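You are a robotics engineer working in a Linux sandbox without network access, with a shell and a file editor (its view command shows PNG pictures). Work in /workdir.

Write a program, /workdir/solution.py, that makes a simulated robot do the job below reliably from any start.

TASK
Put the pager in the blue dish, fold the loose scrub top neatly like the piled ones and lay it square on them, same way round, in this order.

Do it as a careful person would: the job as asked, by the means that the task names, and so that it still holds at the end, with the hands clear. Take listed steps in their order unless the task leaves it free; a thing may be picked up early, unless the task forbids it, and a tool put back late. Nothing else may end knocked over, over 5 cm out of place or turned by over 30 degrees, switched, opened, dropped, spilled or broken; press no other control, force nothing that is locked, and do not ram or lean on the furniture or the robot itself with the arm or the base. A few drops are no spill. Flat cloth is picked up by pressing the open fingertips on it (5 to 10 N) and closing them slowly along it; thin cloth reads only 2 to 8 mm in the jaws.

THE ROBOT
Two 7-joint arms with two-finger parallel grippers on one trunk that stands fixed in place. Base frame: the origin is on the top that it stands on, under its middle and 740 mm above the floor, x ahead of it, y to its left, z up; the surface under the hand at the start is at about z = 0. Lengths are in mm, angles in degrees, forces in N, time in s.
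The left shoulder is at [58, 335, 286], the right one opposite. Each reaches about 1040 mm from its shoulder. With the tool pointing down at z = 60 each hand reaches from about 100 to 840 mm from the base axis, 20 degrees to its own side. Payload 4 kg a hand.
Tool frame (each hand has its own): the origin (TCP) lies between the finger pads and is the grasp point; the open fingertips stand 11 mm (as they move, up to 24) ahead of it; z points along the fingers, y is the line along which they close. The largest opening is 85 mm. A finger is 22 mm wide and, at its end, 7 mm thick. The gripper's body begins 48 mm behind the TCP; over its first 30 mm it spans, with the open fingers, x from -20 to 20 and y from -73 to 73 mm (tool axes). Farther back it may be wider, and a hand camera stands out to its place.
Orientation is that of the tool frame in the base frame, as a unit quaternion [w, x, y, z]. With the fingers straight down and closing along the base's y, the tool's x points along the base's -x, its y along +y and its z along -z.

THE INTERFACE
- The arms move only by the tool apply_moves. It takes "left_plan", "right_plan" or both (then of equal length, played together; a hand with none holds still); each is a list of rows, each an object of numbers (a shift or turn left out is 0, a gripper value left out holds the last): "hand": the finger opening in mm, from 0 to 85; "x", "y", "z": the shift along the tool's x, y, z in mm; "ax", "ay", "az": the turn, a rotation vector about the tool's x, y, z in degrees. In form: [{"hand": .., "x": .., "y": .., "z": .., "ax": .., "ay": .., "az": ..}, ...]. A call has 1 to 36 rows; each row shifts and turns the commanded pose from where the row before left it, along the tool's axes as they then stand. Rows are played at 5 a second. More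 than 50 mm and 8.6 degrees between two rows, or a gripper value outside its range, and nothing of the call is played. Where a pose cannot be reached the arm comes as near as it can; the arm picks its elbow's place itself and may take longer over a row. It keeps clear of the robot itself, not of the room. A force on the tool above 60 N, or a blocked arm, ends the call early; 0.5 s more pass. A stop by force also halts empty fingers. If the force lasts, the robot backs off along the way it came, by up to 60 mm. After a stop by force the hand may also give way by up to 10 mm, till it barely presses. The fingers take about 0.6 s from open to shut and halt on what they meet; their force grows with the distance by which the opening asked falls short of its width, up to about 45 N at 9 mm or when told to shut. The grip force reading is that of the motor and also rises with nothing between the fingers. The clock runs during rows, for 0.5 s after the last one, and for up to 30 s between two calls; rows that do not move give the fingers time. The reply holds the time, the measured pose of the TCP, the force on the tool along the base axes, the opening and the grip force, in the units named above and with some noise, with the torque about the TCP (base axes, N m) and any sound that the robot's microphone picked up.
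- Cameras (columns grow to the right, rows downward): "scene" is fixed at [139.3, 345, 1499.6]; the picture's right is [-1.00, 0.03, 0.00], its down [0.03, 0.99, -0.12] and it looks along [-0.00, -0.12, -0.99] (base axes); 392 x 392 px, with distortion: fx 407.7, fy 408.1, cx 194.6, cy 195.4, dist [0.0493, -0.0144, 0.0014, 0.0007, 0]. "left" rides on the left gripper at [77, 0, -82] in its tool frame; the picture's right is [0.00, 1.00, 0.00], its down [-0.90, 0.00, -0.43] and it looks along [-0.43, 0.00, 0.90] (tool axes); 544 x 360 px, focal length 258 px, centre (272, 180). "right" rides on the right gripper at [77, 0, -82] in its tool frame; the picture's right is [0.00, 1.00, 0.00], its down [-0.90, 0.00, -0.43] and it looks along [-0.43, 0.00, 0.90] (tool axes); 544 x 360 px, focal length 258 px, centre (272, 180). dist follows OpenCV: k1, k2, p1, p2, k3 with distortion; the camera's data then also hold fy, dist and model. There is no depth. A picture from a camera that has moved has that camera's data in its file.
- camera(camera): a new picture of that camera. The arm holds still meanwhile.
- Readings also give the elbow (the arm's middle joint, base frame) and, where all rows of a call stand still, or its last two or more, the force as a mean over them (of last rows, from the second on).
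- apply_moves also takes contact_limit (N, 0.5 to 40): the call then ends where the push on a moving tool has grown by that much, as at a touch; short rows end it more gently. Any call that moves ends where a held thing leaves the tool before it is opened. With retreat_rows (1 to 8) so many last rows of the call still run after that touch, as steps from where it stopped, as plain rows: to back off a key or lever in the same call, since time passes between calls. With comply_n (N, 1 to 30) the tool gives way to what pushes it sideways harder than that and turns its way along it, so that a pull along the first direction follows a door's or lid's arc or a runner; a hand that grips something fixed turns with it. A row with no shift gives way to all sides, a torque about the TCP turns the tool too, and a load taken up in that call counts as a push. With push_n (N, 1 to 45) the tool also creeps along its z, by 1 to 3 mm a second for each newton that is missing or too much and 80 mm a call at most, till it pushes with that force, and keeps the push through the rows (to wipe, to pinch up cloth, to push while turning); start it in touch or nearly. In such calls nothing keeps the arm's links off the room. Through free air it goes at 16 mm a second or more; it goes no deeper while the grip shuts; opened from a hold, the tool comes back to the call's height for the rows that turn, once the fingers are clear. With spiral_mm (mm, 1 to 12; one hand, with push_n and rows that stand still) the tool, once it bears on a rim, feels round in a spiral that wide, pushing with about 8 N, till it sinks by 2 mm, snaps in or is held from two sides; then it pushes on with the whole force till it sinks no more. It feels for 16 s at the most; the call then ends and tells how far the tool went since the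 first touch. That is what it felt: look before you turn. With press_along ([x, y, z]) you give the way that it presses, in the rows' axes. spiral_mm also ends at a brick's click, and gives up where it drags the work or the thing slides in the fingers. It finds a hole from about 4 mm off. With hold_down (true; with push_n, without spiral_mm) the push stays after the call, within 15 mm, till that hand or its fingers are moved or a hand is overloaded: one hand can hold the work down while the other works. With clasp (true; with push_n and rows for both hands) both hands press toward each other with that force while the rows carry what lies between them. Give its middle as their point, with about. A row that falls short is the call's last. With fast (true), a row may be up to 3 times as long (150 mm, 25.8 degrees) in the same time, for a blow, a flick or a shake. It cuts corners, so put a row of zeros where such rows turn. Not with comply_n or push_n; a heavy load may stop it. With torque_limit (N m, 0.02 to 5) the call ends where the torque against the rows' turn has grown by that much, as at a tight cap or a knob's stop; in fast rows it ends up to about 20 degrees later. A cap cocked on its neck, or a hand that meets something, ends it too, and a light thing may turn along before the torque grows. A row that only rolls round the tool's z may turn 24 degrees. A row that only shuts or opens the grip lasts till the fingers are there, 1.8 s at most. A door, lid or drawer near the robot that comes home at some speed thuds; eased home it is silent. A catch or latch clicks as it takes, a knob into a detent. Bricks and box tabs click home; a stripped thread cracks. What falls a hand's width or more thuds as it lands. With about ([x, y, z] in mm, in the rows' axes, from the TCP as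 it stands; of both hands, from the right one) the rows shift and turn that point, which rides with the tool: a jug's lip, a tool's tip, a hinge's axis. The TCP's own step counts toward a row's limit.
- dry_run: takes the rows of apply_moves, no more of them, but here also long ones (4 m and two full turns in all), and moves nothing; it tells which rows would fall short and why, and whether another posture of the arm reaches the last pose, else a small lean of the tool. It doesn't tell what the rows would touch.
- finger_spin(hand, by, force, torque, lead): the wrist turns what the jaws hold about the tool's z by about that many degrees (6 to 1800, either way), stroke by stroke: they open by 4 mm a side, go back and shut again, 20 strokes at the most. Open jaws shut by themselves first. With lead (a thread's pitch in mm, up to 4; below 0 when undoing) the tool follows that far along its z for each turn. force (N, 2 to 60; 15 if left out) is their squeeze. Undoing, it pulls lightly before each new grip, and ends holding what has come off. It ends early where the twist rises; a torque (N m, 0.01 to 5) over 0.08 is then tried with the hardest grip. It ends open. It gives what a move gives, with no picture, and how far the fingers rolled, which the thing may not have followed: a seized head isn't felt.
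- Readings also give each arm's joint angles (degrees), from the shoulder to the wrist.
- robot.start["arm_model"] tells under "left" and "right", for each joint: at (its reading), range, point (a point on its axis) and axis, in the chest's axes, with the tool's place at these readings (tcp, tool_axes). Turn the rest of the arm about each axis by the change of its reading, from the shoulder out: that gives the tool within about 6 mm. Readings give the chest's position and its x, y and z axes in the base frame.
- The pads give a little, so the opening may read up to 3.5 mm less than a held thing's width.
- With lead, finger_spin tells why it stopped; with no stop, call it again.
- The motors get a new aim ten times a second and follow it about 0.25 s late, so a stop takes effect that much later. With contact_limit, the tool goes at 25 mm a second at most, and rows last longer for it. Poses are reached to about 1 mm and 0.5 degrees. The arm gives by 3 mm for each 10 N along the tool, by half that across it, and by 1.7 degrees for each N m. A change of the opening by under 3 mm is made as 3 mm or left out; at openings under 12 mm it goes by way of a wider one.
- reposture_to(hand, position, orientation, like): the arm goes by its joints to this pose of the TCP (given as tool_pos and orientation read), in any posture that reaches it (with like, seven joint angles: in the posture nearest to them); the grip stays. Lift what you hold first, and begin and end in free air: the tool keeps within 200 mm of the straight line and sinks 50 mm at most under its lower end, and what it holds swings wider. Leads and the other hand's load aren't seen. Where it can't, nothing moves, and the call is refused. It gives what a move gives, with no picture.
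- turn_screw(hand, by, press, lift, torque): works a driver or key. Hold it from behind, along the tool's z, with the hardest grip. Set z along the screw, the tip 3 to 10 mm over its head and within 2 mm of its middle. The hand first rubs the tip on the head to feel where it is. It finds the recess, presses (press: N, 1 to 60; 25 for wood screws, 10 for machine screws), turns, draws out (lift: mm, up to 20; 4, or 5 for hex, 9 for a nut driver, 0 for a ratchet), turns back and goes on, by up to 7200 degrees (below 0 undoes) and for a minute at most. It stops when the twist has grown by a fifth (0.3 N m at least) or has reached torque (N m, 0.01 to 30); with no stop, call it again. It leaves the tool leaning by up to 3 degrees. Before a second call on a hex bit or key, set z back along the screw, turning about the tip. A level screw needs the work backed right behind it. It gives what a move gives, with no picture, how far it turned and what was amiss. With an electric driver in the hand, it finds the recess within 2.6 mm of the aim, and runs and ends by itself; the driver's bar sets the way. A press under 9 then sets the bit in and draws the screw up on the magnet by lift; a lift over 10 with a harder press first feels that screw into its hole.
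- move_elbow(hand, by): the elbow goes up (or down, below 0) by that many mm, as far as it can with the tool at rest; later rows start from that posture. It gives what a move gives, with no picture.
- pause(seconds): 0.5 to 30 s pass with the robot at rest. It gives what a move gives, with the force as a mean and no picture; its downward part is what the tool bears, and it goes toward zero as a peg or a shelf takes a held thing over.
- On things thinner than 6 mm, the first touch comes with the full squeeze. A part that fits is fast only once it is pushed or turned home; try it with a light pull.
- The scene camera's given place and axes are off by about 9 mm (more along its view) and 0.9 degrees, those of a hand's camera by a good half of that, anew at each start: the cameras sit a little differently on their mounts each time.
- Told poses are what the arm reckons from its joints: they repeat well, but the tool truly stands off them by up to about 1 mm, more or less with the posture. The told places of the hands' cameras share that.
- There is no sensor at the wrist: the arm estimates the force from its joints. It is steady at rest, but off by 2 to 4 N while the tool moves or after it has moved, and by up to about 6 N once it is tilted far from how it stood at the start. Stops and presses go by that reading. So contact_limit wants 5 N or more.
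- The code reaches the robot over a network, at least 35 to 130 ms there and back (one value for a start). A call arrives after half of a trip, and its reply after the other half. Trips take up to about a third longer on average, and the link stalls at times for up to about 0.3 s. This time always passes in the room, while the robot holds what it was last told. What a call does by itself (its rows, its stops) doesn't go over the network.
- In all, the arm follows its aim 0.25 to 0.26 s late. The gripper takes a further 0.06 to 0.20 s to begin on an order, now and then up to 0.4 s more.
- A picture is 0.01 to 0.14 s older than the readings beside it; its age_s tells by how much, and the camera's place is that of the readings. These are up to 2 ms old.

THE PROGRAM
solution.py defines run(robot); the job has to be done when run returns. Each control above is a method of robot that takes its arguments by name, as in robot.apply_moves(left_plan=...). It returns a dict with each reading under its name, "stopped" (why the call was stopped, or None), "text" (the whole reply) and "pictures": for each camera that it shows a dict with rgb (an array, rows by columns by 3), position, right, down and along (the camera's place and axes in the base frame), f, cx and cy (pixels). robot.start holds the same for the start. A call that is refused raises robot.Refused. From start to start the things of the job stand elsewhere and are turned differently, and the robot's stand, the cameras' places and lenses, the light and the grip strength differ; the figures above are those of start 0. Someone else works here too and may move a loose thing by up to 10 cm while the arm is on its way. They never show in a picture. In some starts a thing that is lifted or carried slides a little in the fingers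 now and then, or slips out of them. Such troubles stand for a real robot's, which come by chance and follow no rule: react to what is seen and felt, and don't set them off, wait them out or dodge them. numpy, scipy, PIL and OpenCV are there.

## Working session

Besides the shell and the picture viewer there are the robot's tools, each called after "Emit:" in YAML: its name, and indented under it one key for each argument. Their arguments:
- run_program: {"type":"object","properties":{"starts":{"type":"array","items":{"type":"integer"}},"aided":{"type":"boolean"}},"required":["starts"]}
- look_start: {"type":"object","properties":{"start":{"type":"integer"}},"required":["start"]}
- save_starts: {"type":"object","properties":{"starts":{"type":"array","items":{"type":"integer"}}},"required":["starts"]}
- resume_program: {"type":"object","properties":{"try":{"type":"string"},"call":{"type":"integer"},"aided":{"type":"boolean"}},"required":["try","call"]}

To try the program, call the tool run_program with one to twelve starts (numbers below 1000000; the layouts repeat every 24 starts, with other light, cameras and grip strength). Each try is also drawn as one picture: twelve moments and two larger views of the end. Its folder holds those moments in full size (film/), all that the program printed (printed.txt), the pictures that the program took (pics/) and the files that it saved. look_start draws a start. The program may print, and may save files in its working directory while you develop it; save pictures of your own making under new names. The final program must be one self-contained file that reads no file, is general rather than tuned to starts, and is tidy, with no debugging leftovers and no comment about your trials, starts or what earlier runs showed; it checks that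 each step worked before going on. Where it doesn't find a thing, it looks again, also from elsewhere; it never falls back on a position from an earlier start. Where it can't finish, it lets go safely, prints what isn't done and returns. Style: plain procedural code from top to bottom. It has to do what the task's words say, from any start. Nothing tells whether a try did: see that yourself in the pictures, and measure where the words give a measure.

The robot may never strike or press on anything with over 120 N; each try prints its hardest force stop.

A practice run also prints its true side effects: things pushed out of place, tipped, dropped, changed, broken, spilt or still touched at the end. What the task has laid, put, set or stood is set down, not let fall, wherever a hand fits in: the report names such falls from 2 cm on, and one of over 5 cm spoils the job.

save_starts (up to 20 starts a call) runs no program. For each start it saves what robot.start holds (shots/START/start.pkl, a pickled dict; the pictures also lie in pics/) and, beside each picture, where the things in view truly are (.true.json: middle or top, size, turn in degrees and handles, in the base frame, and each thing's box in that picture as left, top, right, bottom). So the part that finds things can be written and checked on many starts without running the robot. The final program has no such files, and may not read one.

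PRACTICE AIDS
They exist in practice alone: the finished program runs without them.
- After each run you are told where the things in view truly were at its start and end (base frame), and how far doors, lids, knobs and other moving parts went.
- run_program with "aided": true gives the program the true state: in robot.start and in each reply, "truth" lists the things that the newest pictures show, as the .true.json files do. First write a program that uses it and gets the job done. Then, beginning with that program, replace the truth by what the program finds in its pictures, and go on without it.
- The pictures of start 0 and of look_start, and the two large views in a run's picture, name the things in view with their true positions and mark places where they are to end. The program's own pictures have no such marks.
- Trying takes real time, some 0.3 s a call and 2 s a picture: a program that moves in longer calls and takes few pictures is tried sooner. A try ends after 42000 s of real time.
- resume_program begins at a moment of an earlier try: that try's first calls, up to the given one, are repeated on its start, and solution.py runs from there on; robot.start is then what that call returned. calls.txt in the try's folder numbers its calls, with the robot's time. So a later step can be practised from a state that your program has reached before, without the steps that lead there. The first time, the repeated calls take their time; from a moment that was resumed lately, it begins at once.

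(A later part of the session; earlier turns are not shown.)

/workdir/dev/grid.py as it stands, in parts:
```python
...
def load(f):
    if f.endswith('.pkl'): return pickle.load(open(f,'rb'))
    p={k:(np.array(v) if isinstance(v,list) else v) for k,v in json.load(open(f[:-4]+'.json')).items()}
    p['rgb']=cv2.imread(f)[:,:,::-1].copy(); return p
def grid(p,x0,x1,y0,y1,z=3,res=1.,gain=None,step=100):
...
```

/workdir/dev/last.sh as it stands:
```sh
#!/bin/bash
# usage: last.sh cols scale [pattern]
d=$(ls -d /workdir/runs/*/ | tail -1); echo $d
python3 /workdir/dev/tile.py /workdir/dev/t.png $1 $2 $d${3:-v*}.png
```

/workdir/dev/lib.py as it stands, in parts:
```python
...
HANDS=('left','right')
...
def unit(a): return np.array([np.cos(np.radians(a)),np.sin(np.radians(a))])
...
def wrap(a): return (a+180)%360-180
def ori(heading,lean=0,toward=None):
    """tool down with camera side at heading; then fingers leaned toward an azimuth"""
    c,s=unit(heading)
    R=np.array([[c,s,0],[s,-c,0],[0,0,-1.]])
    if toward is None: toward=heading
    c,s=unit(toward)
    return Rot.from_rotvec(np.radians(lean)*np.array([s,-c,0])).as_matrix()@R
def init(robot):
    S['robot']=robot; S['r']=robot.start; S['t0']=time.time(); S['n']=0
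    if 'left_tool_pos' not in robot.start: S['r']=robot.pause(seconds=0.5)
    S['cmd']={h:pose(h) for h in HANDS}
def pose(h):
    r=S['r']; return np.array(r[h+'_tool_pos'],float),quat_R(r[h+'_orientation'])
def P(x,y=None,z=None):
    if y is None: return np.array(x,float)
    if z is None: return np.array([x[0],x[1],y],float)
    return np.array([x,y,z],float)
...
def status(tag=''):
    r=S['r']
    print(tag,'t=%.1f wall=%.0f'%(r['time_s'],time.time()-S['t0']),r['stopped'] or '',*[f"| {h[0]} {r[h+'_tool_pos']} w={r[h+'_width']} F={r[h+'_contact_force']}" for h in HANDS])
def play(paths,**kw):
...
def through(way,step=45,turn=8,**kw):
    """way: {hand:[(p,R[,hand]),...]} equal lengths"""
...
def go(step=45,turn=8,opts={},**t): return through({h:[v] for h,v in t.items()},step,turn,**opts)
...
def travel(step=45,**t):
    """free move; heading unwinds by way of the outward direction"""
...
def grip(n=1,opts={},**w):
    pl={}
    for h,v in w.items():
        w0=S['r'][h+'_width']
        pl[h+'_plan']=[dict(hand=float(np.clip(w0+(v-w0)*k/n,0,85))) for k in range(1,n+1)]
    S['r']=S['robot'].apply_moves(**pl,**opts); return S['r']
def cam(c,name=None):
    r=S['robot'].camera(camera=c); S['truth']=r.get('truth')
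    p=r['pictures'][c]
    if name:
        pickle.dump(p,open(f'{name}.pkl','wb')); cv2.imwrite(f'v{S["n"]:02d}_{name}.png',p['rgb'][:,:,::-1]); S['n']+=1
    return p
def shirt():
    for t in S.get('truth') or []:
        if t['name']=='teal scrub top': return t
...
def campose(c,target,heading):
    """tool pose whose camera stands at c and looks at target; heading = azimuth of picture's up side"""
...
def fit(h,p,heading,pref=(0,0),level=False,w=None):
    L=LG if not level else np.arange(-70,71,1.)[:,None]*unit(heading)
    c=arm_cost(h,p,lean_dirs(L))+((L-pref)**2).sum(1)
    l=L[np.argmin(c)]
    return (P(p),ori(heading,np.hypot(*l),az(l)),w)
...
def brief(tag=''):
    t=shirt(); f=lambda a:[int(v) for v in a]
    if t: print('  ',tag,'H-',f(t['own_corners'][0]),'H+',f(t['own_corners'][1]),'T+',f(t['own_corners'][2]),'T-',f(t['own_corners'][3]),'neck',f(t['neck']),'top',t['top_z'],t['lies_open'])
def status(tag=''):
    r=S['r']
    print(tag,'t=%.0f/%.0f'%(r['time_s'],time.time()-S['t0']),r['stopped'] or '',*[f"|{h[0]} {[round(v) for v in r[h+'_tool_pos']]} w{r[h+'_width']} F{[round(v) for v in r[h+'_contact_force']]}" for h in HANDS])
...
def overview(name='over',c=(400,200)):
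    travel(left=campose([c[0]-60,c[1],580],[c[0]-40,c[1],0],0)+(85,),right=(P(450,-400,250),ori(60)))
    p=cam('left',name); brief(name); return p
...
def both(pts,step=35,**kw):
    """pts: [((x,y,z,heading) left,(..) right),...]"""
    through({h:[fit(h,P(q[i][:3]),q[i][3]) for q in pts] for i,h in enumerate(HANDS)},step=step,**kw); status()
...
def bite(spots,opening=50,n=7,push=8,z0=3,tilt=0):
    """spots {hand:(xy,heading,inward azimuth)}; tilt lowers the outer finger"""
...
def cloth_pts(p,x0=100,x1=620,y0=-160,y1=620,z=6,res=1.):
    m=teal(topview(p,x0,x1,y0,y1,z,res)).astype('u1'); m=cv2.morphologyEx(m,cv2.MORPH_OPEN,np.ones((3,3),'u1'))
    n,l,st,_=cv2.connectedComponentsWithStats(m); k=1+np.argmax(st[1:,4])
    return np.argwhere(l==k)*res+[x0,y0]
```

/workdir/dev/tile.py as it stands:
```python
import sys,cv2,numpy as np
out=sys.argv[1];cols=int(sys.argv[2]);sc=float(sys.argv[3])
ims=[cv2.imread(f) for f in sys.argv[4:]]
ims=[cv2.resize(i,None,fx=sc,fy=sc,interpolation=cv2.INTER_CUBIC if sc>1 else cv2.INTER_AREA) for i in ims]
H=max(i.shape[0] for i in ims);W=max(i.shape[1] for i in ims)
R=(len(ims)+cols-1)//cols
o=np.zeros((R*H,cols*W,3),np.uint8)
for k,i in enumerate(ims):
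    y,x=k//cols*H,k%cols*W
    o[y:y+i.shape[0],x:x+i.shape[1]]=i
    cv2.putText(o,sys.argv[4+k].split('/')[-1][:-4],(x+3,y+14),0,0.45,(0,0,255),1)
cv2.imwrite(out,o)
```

Emit:
resume_program:
  try: "018_start0"
  call: 50
  aided: true

```text
start 0: the program ran to its end; ended at 161 s after 16 calls; force stops 0; side effects: none; picture: runs/019_start0/film.png
truly, at the start (base frame, mm): pager middle [153.0, -58.0, 10.0], turned 83.0 degrees; dish top [181.0, 627.0, 4.0], turned 62.0 degrees; teal scrub top middle [327.0, 241.0, 7.0], its own corners (two of the hem, then the upper outer ends) [[579.0, 374.0, 2.0], [370.0, -76.0, 2.0], [387.0, -66.0, 5.0], [279.0, 303.0, 9.0]], the middle of its top edge [513.0, 298.0, 6.0], 49% lying open; blue dish middle [181.0, 627.0, 13.0], turned 62.0 degrees; folded teal scrub top middle [349.0, -310.0, 49.0], turned 95.0 degrees; folded teal scrub top middle [340.0, -312.0, 29.0], turned 96.0 degrees; folded teal scrub top middle [334.0, -316.0, 9.0], turned 93.0 degrees
truly, at the end (base frame, mm): pager middle [180.0, 628.0, 14.0], turned -118.0 degrees; dish top [181.0, 627.0, 4.0], turned 62.0 degrees; teal scrub top middle [325.0, 96.0, 12.0], its own corners (two of the hem, then the upper outer ends) [[422.0, 234.0, 15.0], [278.0, 249.0, 3.0], [405.0, 157.0, 5.0], [414.0, 175.0, 12.0]], the middle of its top edge [308.0, 274.0, 2.0], 27% lying open; long red sample tube middle [497.0, -545.0, 59.0], turned 90.0 degrees; folded teal scrub top middle [349.0, -310.0, 49.0], turned 95.0 degrees; folded teal scrub top middle [340.0, -312.0, 29.0], turned 96.0 degrees; short yellow sample tube middle [497.0, -583.0, 46.0], turned 90.0 degrees; folded teal scrub top middle [334.0, -316.0, 9.0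], turned 93.0 degrees; short yellow sample tube middle [497.0, -621.0, 46.0], turned 90.0 degrees; long red sample tube middle [497.0, -659.0, 59.0], turned 90.0 degrees; rotor cross middle [342.0, -670.0, 23.0], turned 90.0 degrees
down t=136/9  |l [453, -98, 26] w42.4 F[0, -3, 2] |r [203, -96, 27] w42.0 F[1, 1, 1]
bite t=144/102  |l [454, -98, 27] w4.0 F[-1, -1, 8] |r [204, -96, 27] w8.4 F[-1, 3, 8]
 t=148/142  |l [445, -230, 280] w3.6 F[-3, -2, 1] |r [199, -230, 280] w4.8 F[-1, 1, 0]
    H- [346, -235, 280] H+ [264, -257, 263] T+ [405, 155, 5] T- [416, 172, 17] neck [310, 274, 2] top 285.0 0.39
 t=153/194  |l [444, 193, 41] w3.6 F[-2, -1, 4] |r [200, 196, 44] w4.8 F[-1, 0, 2]
    H- [426, 227, 15] H+ [268, 179, 46] T+ [404, 155, 5] T- [413, 173, 8] neck [310, 274, 2] top 49.0 0.26
comb t=157/236  |l [444, 254, 121] w35.5 F[-1, 0, 2] |r [200, 254, 122] w35.5 F[-1, 1, 1]
   packet H- [422, 234, 15] H+ [278, 249, 3] T+ [405, 157, 5] T- [414, 175, 12] neck [308, 274, 2] top 38.0 0.27
    H- [422, 234, 15] H+ [278, 249, 3] T+ [405, 157, 5] T- [414, 175, 12] neck [308, 274, 2] top 38.0 0.27
```

```bash
cd /workdir; python3 dev/grid.py 120,520,-120,340,10,0.6 runs/019_start0/packet.pkl; cp dev/t.png dev/t2.png; dev/last.sh 3 0.9 'v0[0-5]*'
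```

```text
/workdir/runs/019_start0/
```

View /workdir/dev/t2.png

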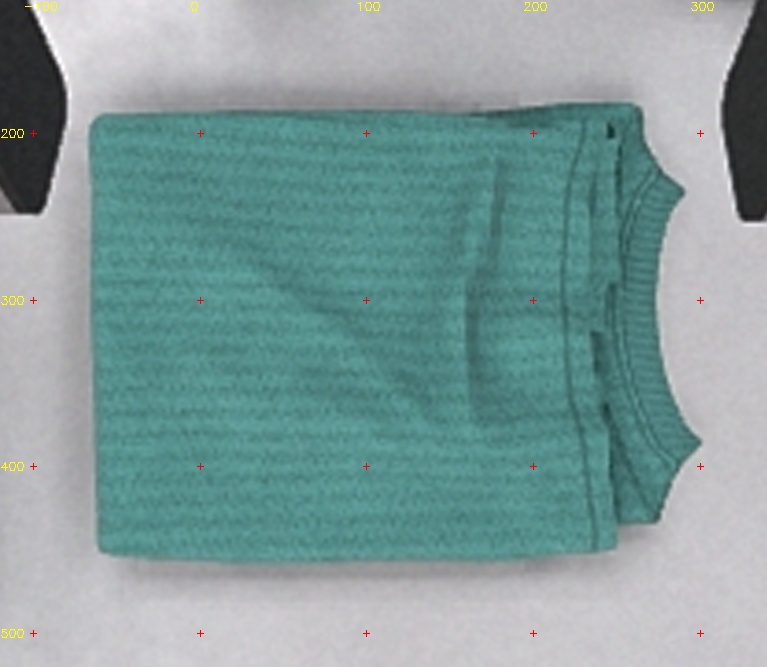

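View /workdir/dev/t.png

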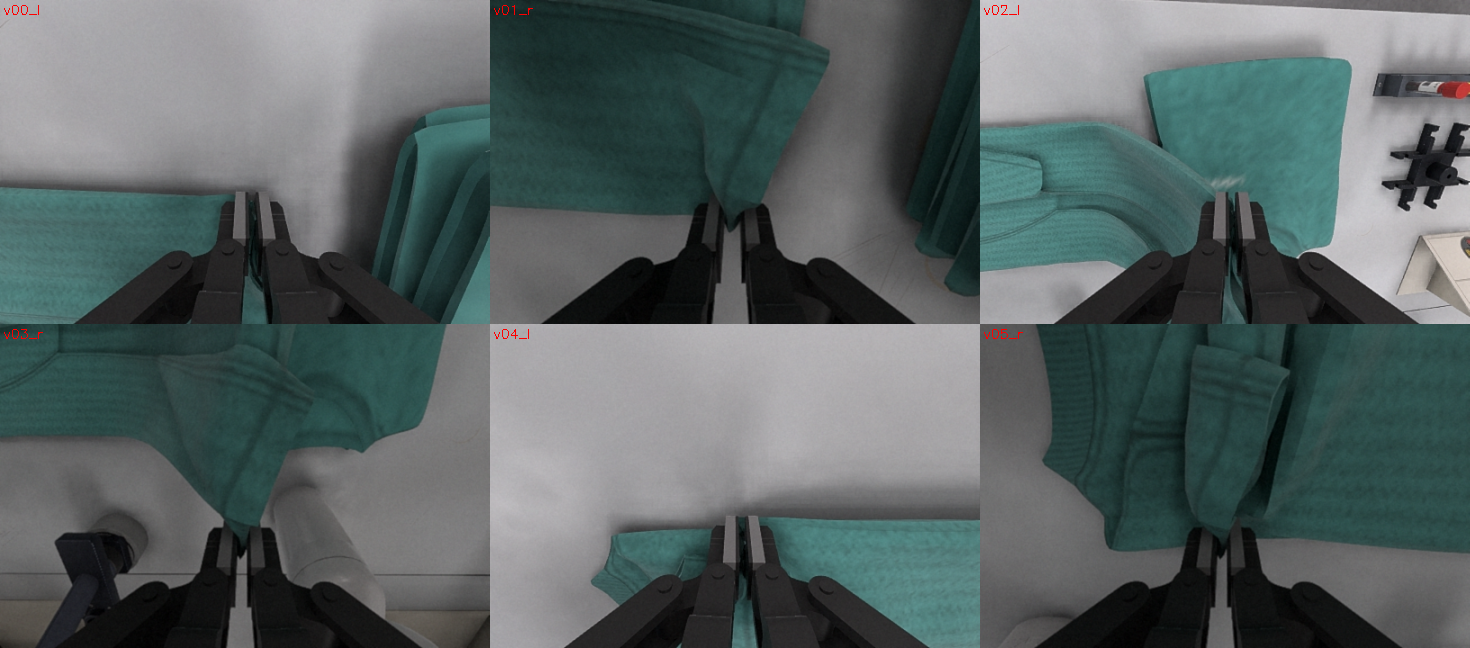

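```bash
cd /workdir; cp solution.py dev/exp_cross3.py
tail -3 runs/019_start0/calls.txt
cat > solution.py <<'EOF'
import sys; sys.path.insert(0,'/workdir/dev')
from lib import *
def perp(e): return np.array([-e[1],e[0]])
def run(robot):
    init(robot)
    c0,a0=np.array([320,115.]),90; c1,a1=np.array([365,80.]),40
    def at(t,z): 
        c=c0+(c1-c0)*t; a=a0+(a1-a0)*t; e=unit(a)
        return {'left':(P(c+85*e,z),ori(a)),'right':(P(c-130*e,z),ori(a-180))}
    travel(**{h:v+(60,) for h,v in at(0,110).items()})
    through({h:[at(0,z)[h] for z in (45,36)] for h in HANDS},step=25); status('down')
    z={h:pose(h)[0][2] for h in HANDS}
    play({h:[at(t,z[h])[h] for t in [0,0,0]+list(np.linspace(0,1,11))] for h in HANDS},push_n=4); status('turned')
    go(**{h:(pose(h)[0]+[0,0,80],None) for h in HANDS})
    p=overview('packet',(420,90))
    Q=cloth_pts(p,z=10); (cx,cy),(w,l),a=cv2.minAreaRect(Q.astype('f4'))
    a=a1+wrap((a-a1)*4)/4; e=unit(a); n=perp(e); V,U=Q@e,Q@n; print('axis',a,'len',np.ptp(V),'wid',np.ptp(U))
    tip=V.max(); band=(V<tip-55)&(V>tip-90); spots={}
    for h,u in (('left',U[band].max()-22),('right',U[band].min()+22)):
        edge=V[abs(U-u)<11].max(); print(h,'s edge',tip-edge)
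        spots[h]=((edge+3-29)*e+u*n,a-90,a+180)
    travel(**{h:(P(s[0],200),ori(s[1])) for h,s in spots.items()})
    bite(spots,opening=58,tilt=10,n=7,z0=5); cam('left','l');cam('right','r')
    A,B=spots['left'][0],spots['right'][0]; m=(A+B)/2; half=np.linalg.norm(A-B)/2; sh=tip-m@e; Lh=np.ptp(V)-sh; print('hang',Lh,half,sh)
    def W(c,a,z): return tuple(tuple(c+k*half*perp(unit(a)))+(z,a-90) for k in (1,-1))
    both([W(m-d*e,a,24+h) for d,h in [(10,60),(60,200),(170,330),(200,430)]]); cam('left','l');cam('right','r'); cam('scene','s'); brief()
    pc,pa=np.array([349,-310.]),5; pe=unit(pa); far=pc+183*pe
    both([W(np.array([450,-120.]),20,470),W(far+20*pe,pa,470)])
    both([W(far-d*pe,pa,59+24+h) for d,h in [(-20,Lh+10),(0,Lh-25),(60,Lh-75),(150,Lh-150),(Lh-75,90),(Lh,14)]],step=30); cam('left','l');cam('right','r'); brief()
    grip(1,left=40,right=40)
    through({h:[fit(h,pose(h)[0]+P(-d*pe,z),pa-90) for d,z in ((0,-2),(50,-4),(55,80))] for h in HANDS},step=15); status('comb')
    travel(left=(P(400,250,300),ori(0)),right=(P(380,-350,300),ori(0)))
    travel(right=campose([330,-310,520],[350,-310,59],0)+(85,))
    cam('right','end'); brief(); print(shirt())
EOF
```

```text
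64 157.1 s apply_moves
65 160.9 s apply_moves
66 161.0 s camera
```

Emit:
resume_program:
  try: "019_start0"
  call: 66
  aided: true

```text
start 0: the program ran to its end; ended at 216 s after 25 calls; force stops 0; side effects: none; picture: runs/020_start0/film.png
truly, at the start (base frame, mm): pager middle [153.0, -58.0, 10.0], turned 83.0 degrees; dish top [181.0, 627.0, 4.0], turned 62.0 degrees; teal scrub top middle [327.0, 241.0, 7.0], its own corners (two of the hem, then the upper outer ends) [[579.0, 374.0, 2.0], [370.0, -76.0, 2.0], [387.0, -66.0, 5.0], [279.0, 303.0, 9.0]], the middle of its top edge [513.0, 298.0, 6.0], 49% lying open; blue dish middle [181.0, 627.0, 13.0], turned 62.0 degrees; folded teal scrub top middle [349.0, -310.0, 49.0], turned 95.0 degrees; folded teal scrub top middle [340.0, -312.0, 29.0], turned 96.0 degrees; folded teal scrub top middle [334.0, -316.0, 9.0], turned 93.0 degrees
truly, at the end (base frame, mm): pager middle [180.0, 628.0, 14.0], turned -118.0 degrees; dish top [181.0, 627.0, 4.0], turned 62.0 degrees; teal scrub top middle [349.0, -310.0, 72.0], its own corners (two of the hem, then the upper outer ends) [[207.0, -417.0, 69.0], [193.0, -286.0, 69.0], [356.0, -350.0, 87.0], [352.0, -396.0, 68.0]], the middle of its top edge [183.0, -312.0, 67.0], 26% lying open; folded teal scrub top middle [349.0, -311.0, 49.0], turned 95.0 degrees; folded teal scrub top middle [340.0, -312.0, 29.0], turned 96.0 degrees; folded teal scrub top middle [334.0, -316.0, 9.0], turned 93.0 degrees
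down t=168/11  |l [320, 200, 36] w60.0 F[-1, -1, 2] |r [321, -16, 35] w60.8 F[0, 1, 1]
turned t=171/61  |l [430, 134, 31] w60.0 F[0, 0, 4] |r [265, -3, 29] w60.8 F[1, -1, 3]
   packet H- [514, 102, 15] H+ [419, 215, 3] T+ [448, 59, 5] T- [467, 65, 11] neck [459, 211, 2] top 39.0 0.27
axis 47.72631072998047 len 363.9832486145039 wid 274.6523019956797
left s edge 22.93814306944097
right s edge 22.198202040442197
down t=185/95  |l [364, 266, 28] w58.0 F[-2, -1, 1] |r [534, 112, 28] w57.6 F[-1, 1, 1]
bite t=190/176  |l [364, 264, 30] w6.8 F[-3, -1, 12] |r [535, 112, 33] w9.2 F[-1, 2, 10]
hang 315.41507605956224 114.48590771193795 48.56817255494167
   SHORT right 7.5 0.4 [71.1, 23.2, 53.5, 58.5, -18.9, 106.3, -67.7]
 t=194/246  |l [229, 116, 450] w6.0 F[-1, -2, 1] |r [394, -37, 447] w8.4 F[-1, 2, 0]
    H- [386, -30, 421] H+ [288, 76, 429] T+ [367, 14, 305] T- [376, -26, 352] neck [320, 58, 430] top 449.0 0.06
 t=199/305  |l [542, -178, 468] w6.0 F[-1, -2, 0] |r [560, -406, 469] w7.9 F[0, 2, 0]
 t=204/369  |l [208, -207, 100] w6.5 F[2, -2, 6] |r [227, -437, 99] w8.4 F[4, 2, 5]
    H- [222, -423, 74] H+ [209, -281, 90] T+ [354, -351, 87] T- [351, -396, 68] neck [235, -314, 90] top 97.0 0.24
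comb t=210/442  |l [153, -212, 177] w40.4 F[0, -2, 1] |r [172, -441, 178] w40.4 F[1, 1, 0]
    H- [207, -417, 69] H+ [193, -286, 69] T+ [356, -350, 87] T- [352, -396, 68] neck [183, -312, 67] top 96.0 0.26
{'name': 'teal scrub top', 'centre': [349.0, -310.0, 72.0], 'corners': [[502.0, -429.0, 79.0], [488.0, -169.0, 67.0], [173.0, -199.0, 63.0], [188.0, -450.0, 69.0]], 'top_z': 96.0, 'own_corners': [[207.0, -417.0, 69.0], [193.0, -286.0, 69.0], [356.0, -350.0, 87.0], [352.0, -396.0, 68.0]], 'lies_open': 0.26, 'neck': [183.0, -312.0, 67.0]}
```

```bash
cd /workdir; python3 dev/grid.py 100,600,-540,-80,72,0.6 runs/020_start0/end.pkl; cp dev/t.png dev/t2.png; dev/last.sh 3 0.9
```

```text
/workdir/runs/020_start0/
```

View /workdir/dev/t2.png

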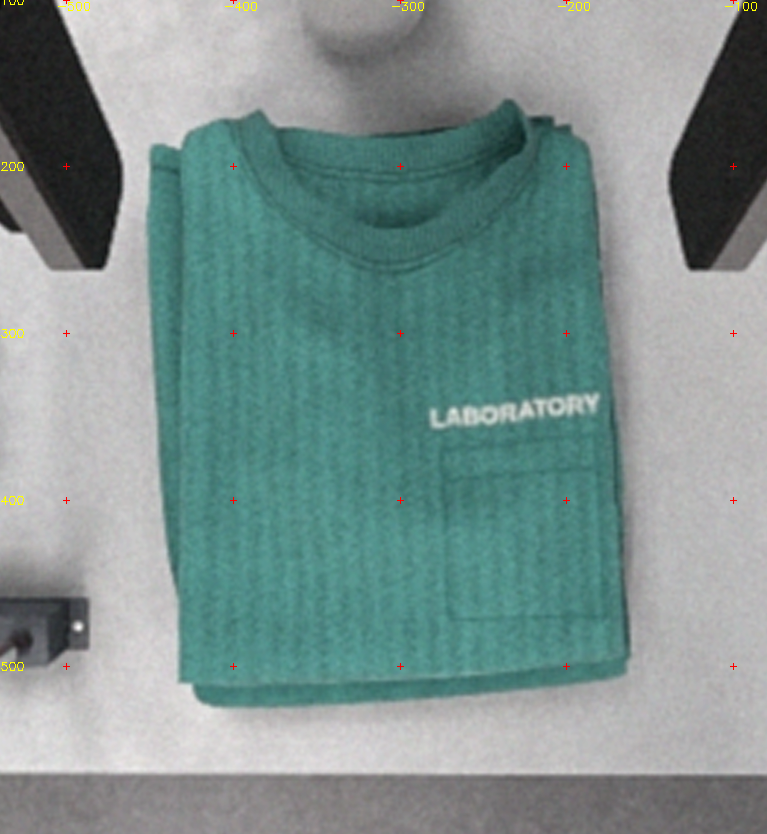

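View /workdir/dev/t.png

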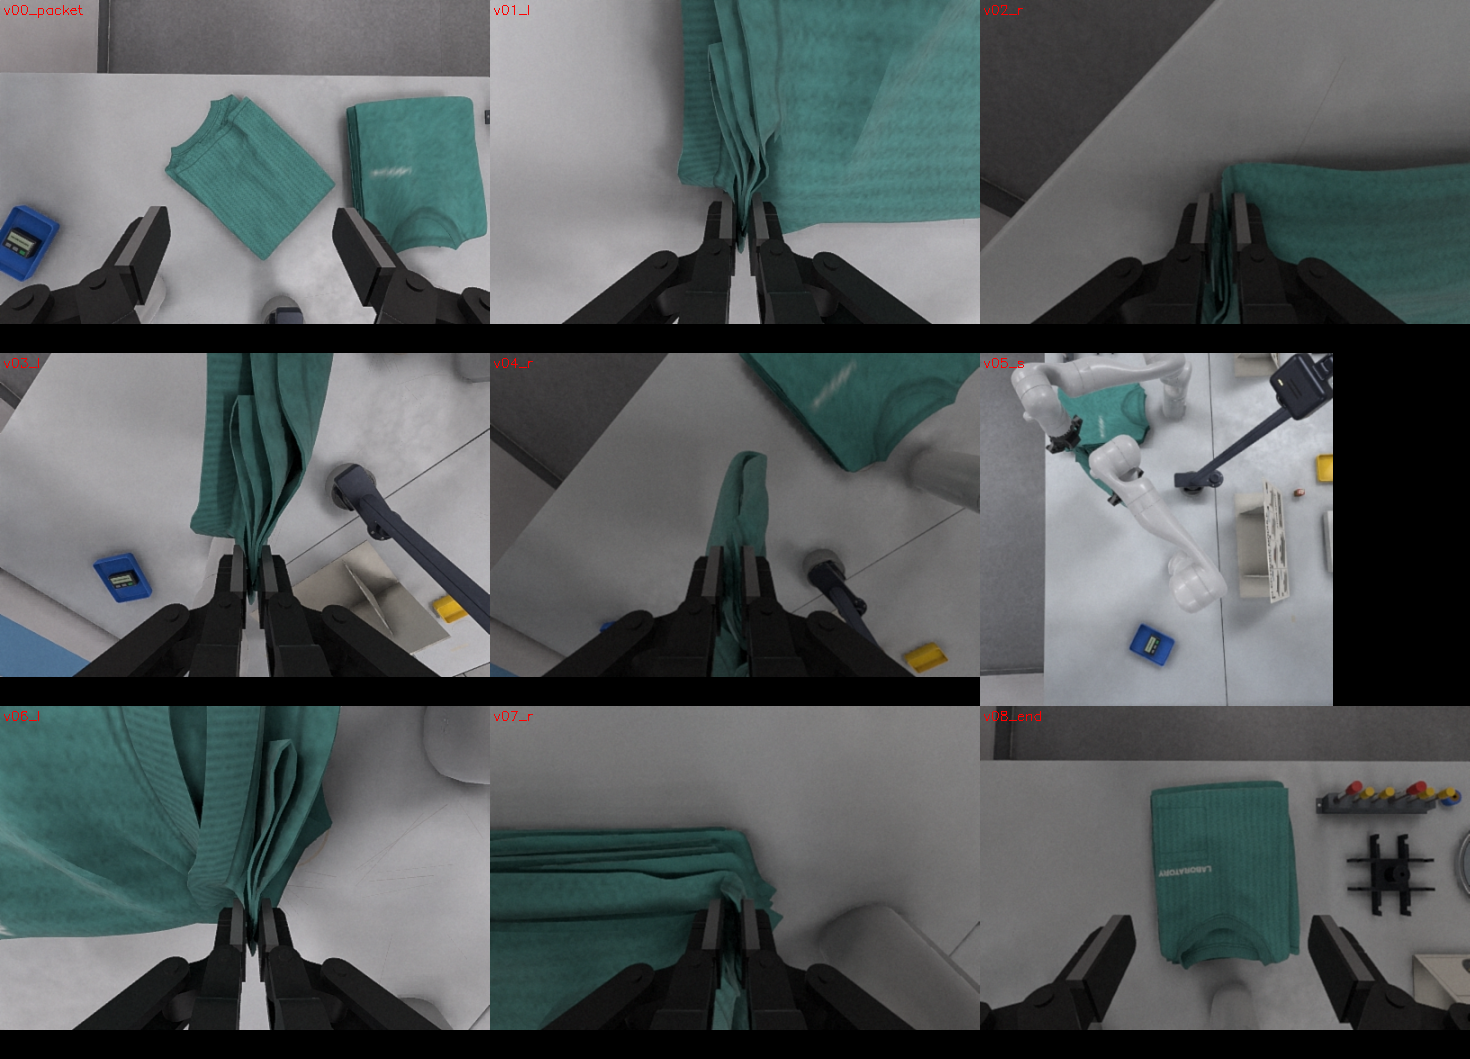

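View /workdir/runs/020_start0/film.png

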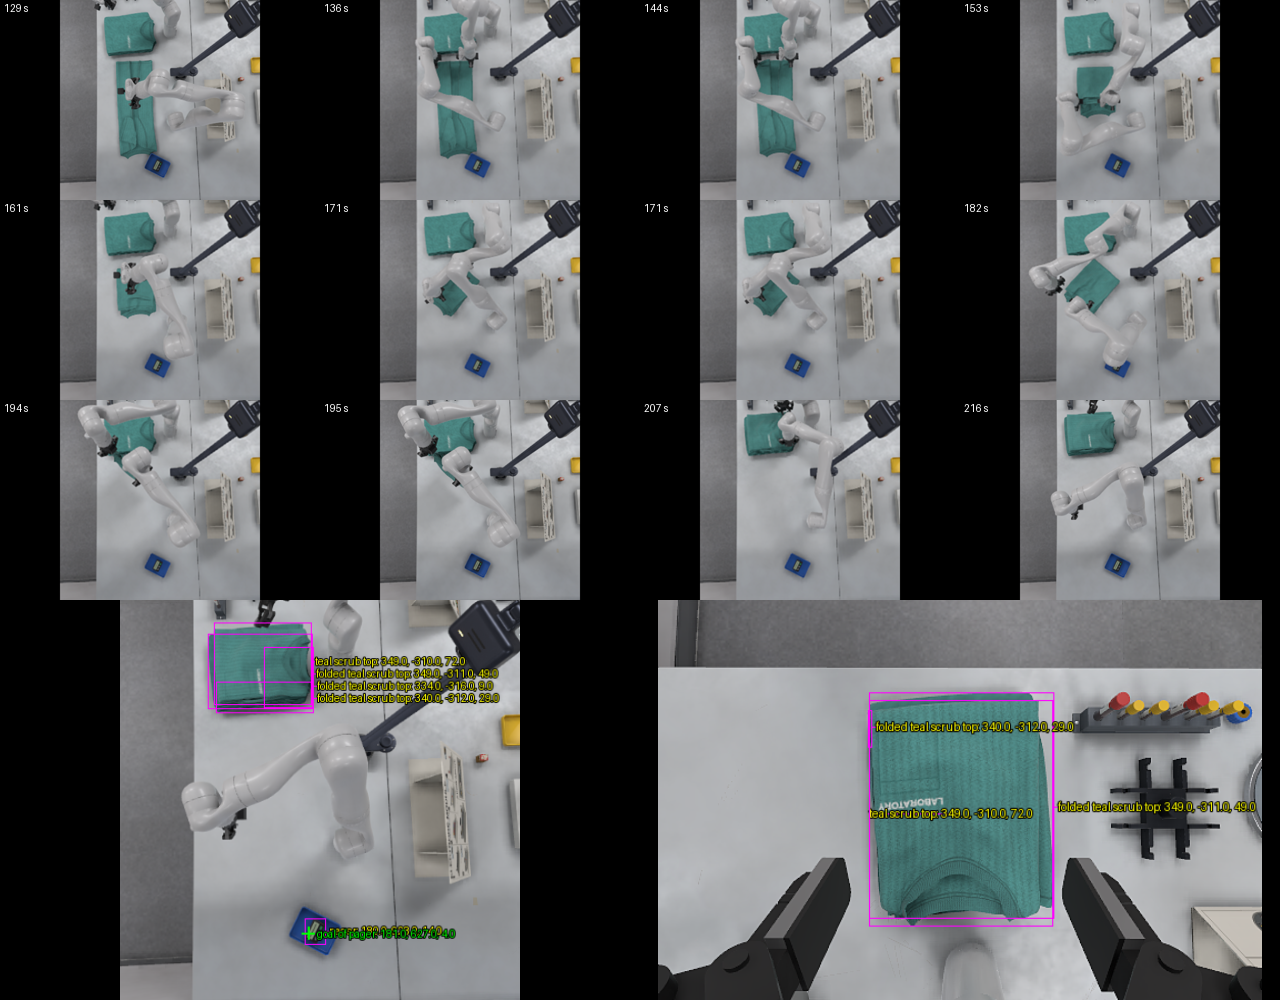

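```bash
cd /workdir; cp solution.py dev/exp_transfer1.py
python3 - <<'EOF'
import sys,pickle,json; sys.path.insert(0,'dev')
from lib import *
from grid import grid
ims=[]
for s in (3,15,16,19):
    st=pickle.load(open(f'shots/{s}/start.pkl','rb')); p=st['pictures']['scene']
    ims.append(grid(p,-300,1100,-1000,600,0,2.2,step=200))
    print(s,p['position'],st['left_tool_pos'],st['right_tool_pos'])
    import glob
    T=json.load(open(glob.glob(f'shots/{s}/pics/*scene.true.json')[0]))
    T=T if isinstance(T,list) else T.get('things',T)
    for t in T: print('   ',t['name'],t.get('centre') or t.get('top'),t.get('yaw'),t.get('neck'),t.get('own_corners'))
cv2.imwrite('dev/t.png',np.vstack([np.hstack(ims[:2]),np.hstack(ims[2:])]))
EOF
```

```text
3 [ 339.3   44.3 1120.1] [539.0, 70.0, 335.9] [436.5, -450.9, 244.0]
    pager [439.0, -435.0, 10.0] -171.0 None None
    dish [124.0, 208.0, 4.0] 150.0 None None
    teal scrub top [343.0, -93.0, 7.0] None [435.0, 78.0, 6.0] [[428.0, 178.0, 2.0], [598.0, -287.0, 2.0], [603.0, -268.0, 5.0], [266.0, -83.0, 9.0]]
    folded teal scrub top [774.0, -484.0, 49.0] 141.0 None None
    folded teal scrub top [770.0, -492.0, 29.0] 142.0 None None
    folded teal scrub top [769.0, -498.0, 9.0] 139.0 None None
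15 [ 122.4 -316.1 1089.9] [458.6, 30.4, 250.2] [520.0, -440.3, 301.6]
    pager [455.0, -462.0, 10.0] -171.0 None None
    dish [127.0, 195.0, 4.0] 138.0 None None
    teal scrub top [319.0, -69.0, 7.0] None [412.0, 102.0, 6.0] [[405.0, 202.0, 2.0], [573.0, -264.0, 2.0], [578.0, -245.0, 5.0], [242.0, -59.0, 9.0]]
    folded teal scrub top [725.0, -490.0, 49.0] 149.0 None None
    folded teal scrub top [715.0, -492.0, 29.0] 150.0 None None
    folded teal scrub top [719.0, -503.0, 9.0] 147.0 None None
    blue dish [127.0, 195.0, 13.0] 138.0 None None
16 [ 140.9  294.5 1081.5] [542.9, -16.2, 313.8] [433.2, -411.6, 336.2]
    pager [467.0, -474.0, 10.0] 148.0 None None
    dish [76.0, 154.0, 4.0] 146.0 None None
    teal scrub top [306.0, -88.0, 7.0] None [397.0, 83.0, 6.0] [[390.0, 183.0, 2.0], [561.0, -282.0, 2.0], [565.0, -262.0, 5.0], [228.0, -79.0, 9.0]]
    folded teal scrub top [765.0, -453.0, 49.0] 144.0 None None
19 [  57.    39.8 1154.1] [540.7, -43.2, 303.4] [479.9, -534.4, 312.7]
    pager [428.0, -456.0, 10.0] 155.0 None None
    dish [46.0, 163.0, 4.0] 144.0 None None
    teal scrub top [305.0, -89.0, 7.0] None [385.0, 88.0, 6.0] [[371.0, 188.0, 2.0], [572.0, -265.0, 2.0], [575.0, -246.0, 5.0], [227.0, -84.0, 9.0]]
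    folded teal scrub top [751.0, -487.0, 49.0] 151.0 None None
    folded teal scrub top [740.0, -487.0, 29.0] 152.0 None None
    folded teal scrub top [744.0, -497.0, 9.0] 149.0 None None
```

View /workdir/dev/t.png

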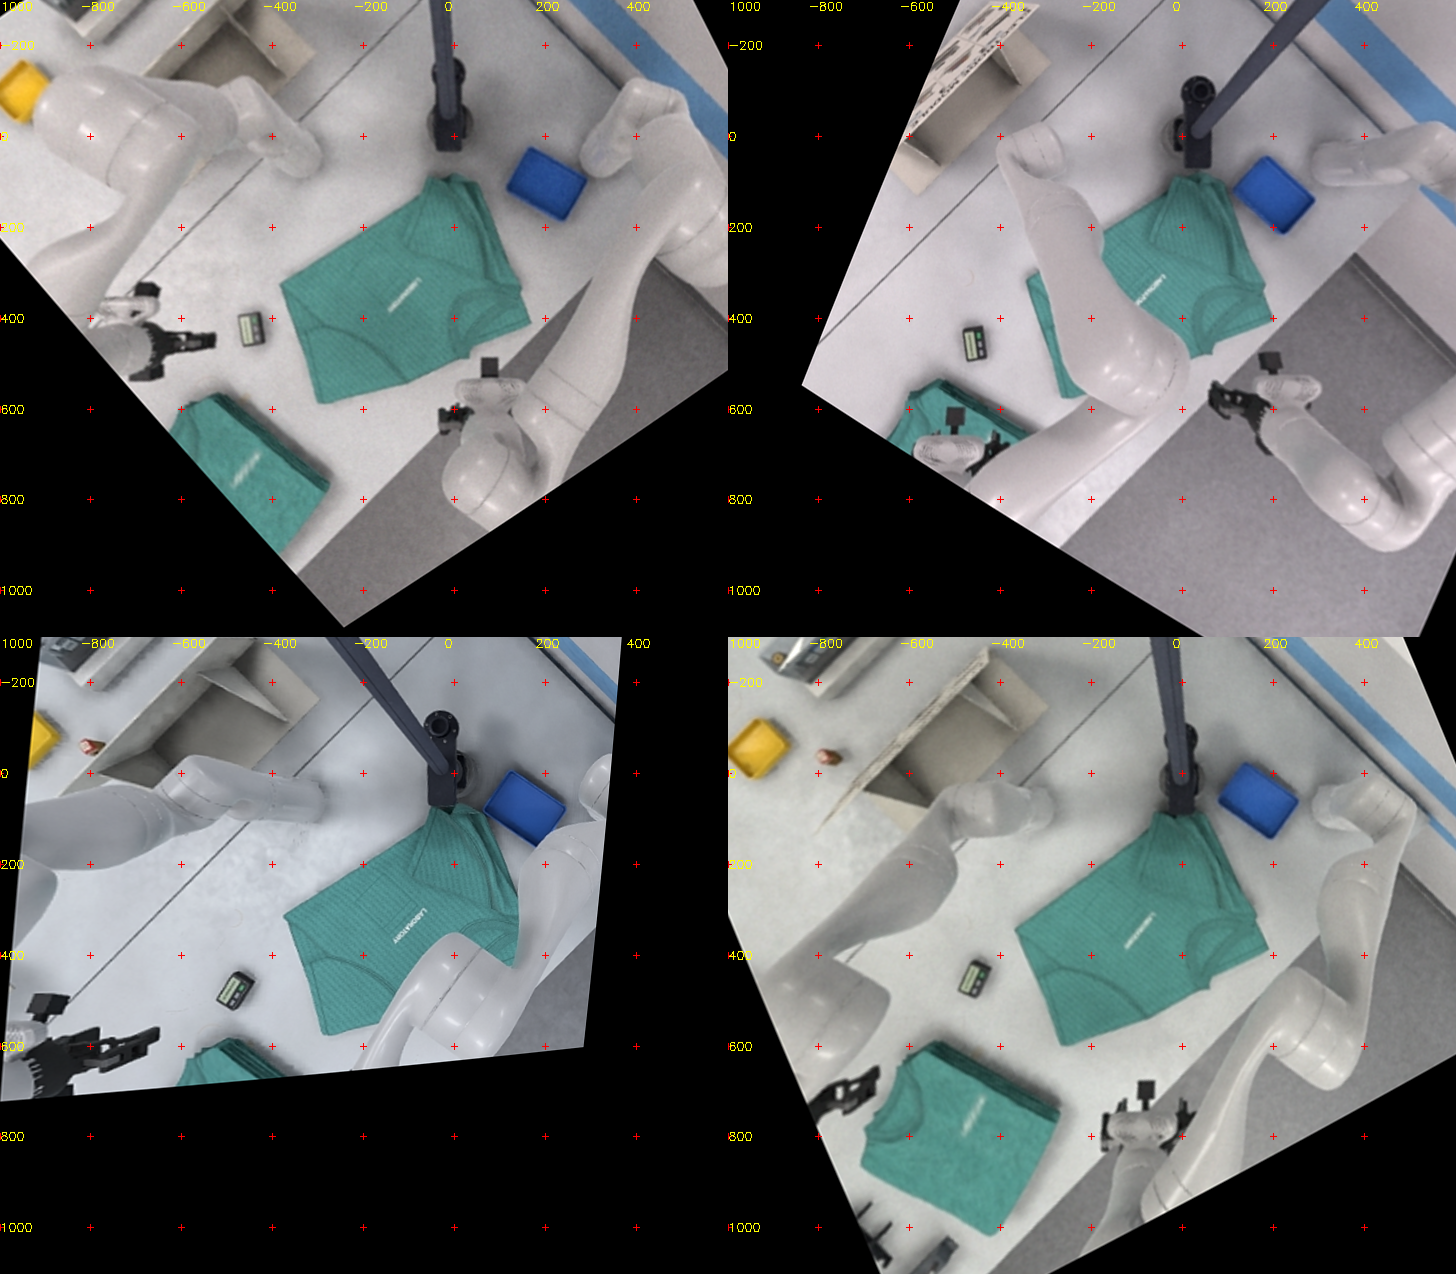

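```bash
cd /workdir
grep -l dry_run runs/*/solution.py; grep -h -i -A3 "dry" runs/00[1-6]*/printed.txt | head -40
python3 - <<'EOF'
import sys,pickle,json,glob; sys.path.insert(0,'dev')
from lib import *
for s in range(24):
    D={}
    for f in glob.glob(f'shots/{s}/pics/*.true.json'):
        T=json.load(open(f)); T=T if isinstance(T,list) else T.get('things',T)
        for t in T:
            k=t['name']
            if k.startswith('folded'): k+=str(t['centre'][2])
            D[k]=t
    f=lambda k:(D[k].get('centre') or D[k].get('top'))[:2]+[D[k].get('yaw')] if k in D else None
    print(s,'pager',f('pager'),'dish',f('dish'),'pile',f('folded teal scrub top49.0'),f('folded teal scrub top29.0'),f('folded teal scrub top9.0'),'neck',D['teal scrub top']['neck'][:2] if 'teal scrub top' in D else None)
ims=[]
for s in range(12):
    st=pickle.load(open(f'shots/{s}/start.pkl','rb'))
    for h in HANDS: ims.append(st['pictures'][h]['rgb'][200:360,110:434,::-1])
cv2.imwrite('dev/t.png',np.vstack([np.hstack(ims[i:i+4]) for i in range(0,24,4)]))
print({k:v for k,v in st['pictures']['left'].items() if k!='rgb'}); print(st.keys())
EOF
```

```text
0 pager [153.0, -58.0, 83.0] dish [181.0, 627.0, 62.0] pile [349.0, -310.0, 95.0] [340.0, -312.0, 96.0] [334.0, -316.0, 93.0] neck [513.0, 298.0]
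1 pager [182.0, -93.0, 125.0] dish [234.0, 628.0, 78.0] pile [379.0, -333.0, 93.0] [369.0, -333.0, 94.0] [364.0, -336.0, 91.0] neck [513.0, 298.0]
2 pager [195.0, -60.0, 152.0] dish [279.0, 610.0, 97.0] pile [398.0, -302.0, 90.0] [388.0, -298.0, 91.0] [381.0, -301.0, 89.0] neck [506.0, 316.0]
3 pager [439.0, -435.0, -171.0] dish [124.0, 208.0, 150.0] pile [774.0, -484.0, 141.0] [770.0, -492.0, 142.0] [769.0, -498.0, 139.0] neck [435.0, 78.0]
4 pager [280.0, -105.0, 110.0] dish [384.0, 651.0, 117.0] pile [358.0, -318.0, 99.0] [350.0, -317.0, 100.0] [345.0, -327.0, 97.0] neck [513.0, 298.0]
5 pager [109.0, -15.0, 80.0] dish [390.0, 648.0, 68.0] pile [382.0, -334.0, 86.0] [372.0, -325.0, 87.0] [367.0, -327.0, 84.0] neck [484.0, 315.0]
6 pager [127.0, -61.0, 81.0] dish [180.0, 608.0, 120.0] pile [358.0, -327.0, 92.0] [349.0, -325.0, 93.0] [343.0, -328.0, 90.0] neck [485.0, 340.0]
7 pager [163.0, -39.0, 100.0] dish [388.0, 634.0, 120.0] pile None None None neck [512.0, 319.0]
8 pager [64.0, -101.0, -114.0] dish [273.0, 624.0, 103.0] pile None None None neck [467.0, 324.0]
9 pager [273.0, -113.0, 124.0] dish [184.0, 637.0, 99.0] pile [371.0, -333.0, 95.0] [362.0, -336.0, 96.0] [356.0, -339.0, 93.0] neck [528.0, 323.0]
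10 pager [166.0, -141.0, 131.0] dish [308.0, 608.0, 52.0] pile None None None neck [500.0, 326.0]
11 pager [99.0, -69.0, 67.0] dish [200.0, 590.0, 89.0] pile None None None neck [502.0, 319.0]
12 pager [103.0, -17.0, 86.0] dish [224.0, 629.0, 100.0] pile [394.0, -320.0, 90.0] [385.0, -316.0, 91.0] [378.0, -319.0, 88.0] neck [492.0, 343.0]
13 pager [205.0, -90.0, 65.0] dish [360.0, 613.0, 66.0] pile [367.0, -321.0, 87.0] [357.0, -313.0, 88.0] None neck [513.0, 298.0]
14 pager [136.0, -50.0, 125.0] dish [347.0, 670.0, 58.0] pile None None None neck [511.0, 331.0]
15 pager [455.0, -462.0, -171.0] dish [127.0, 195.0, 138.0] pile [725.0, -490.0, 149.0] [715.0, -492.0, 150.0] [719.0, -503.0, 147.0] neck [412.0, 102.0]
16 pager [467.0, -474.0, 148.0] dish [76.0, 154.0, 146.0] pile [765.0, -453.0, 144.0] None None neck [397.0, 83.0]
17 pager [180.0, -106.0, 93.0] dish [389.0, 662.0, 88.0] pile [379.0, -295.0, 95.0] [370.0, -297.0, 96.0] [365.0, -301.0, 93.0] neck [513.0, 298.0]
18 pager [178.0, -82.0, 89.0] dish [269.0, 613.0, 58.0] pile [350.0, -319.0, 90.0] [341.0, -315.0, 91.0] [334.0, -318.0, 88.0] neck [513.0, 298.0]
19 pager [428.0, -456.0, 155.0] dish [46.0, 163.0, 144.0] pile [751.0, -487.0, 151.0] [740.0, -487.0, 152.0] [744.0, -497.0, 149.0] neck [385.0, 88.0]
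20 pager [114.0, -29.0, 87.0] dish [208.0, 620.0, 112.0] pile None None None neck [468.0, 317.0]
21 pager [174.0, -117.0, 79.0] dish [435.0, 658.0, 53.0] pile [367.0, -296.0, 97.0] [358.0, -297.0, 98.0] [353.0, -304.0, 95.0] neck [519.0, 333.0]
22 pager [78.0, -157.0, -135.0] dish [421.0, 606.0, 59.0] pile [400.0, -301.0, 90.0] None None neck [513.0, 298.0]
23 pager [174.0, -60.0, 106.0] dish [284.0, 668.0, 72.0] pile [393.0, -304.0, 88.0] [383.0, -298.0, 89.0] [377.0, -300.0, 87.0] neck [513.0, 298.0]
{'position': array([426.1, 520.4, 364.8]), 'right': array([-0.,  1., -0.]), 'down': array([0.9, 0. , 0.4]), 'along': array([ 0.4, -0. , -0.9]), 'f': 257.5, 'cx': 272.0, 'cy': 180.0, 'age_s': 0.025}
dict_keys(['stopped', 'text', 'time_s', 'left_tool_pos', 'left_orientation', 'left_contact_force', 'left_torque', 'left_width', 'left_grip_force', 'left_joint angles', 'left_elbow', 'right_tool_pos', 'right_orientation', 'right_contact_force', 'right_torque', 'right_width', 'right_grip_force', 'right_joint angles', 'right_elbow', 'chest position', 'chest axes', 'pictures', 'arm_model'])
```

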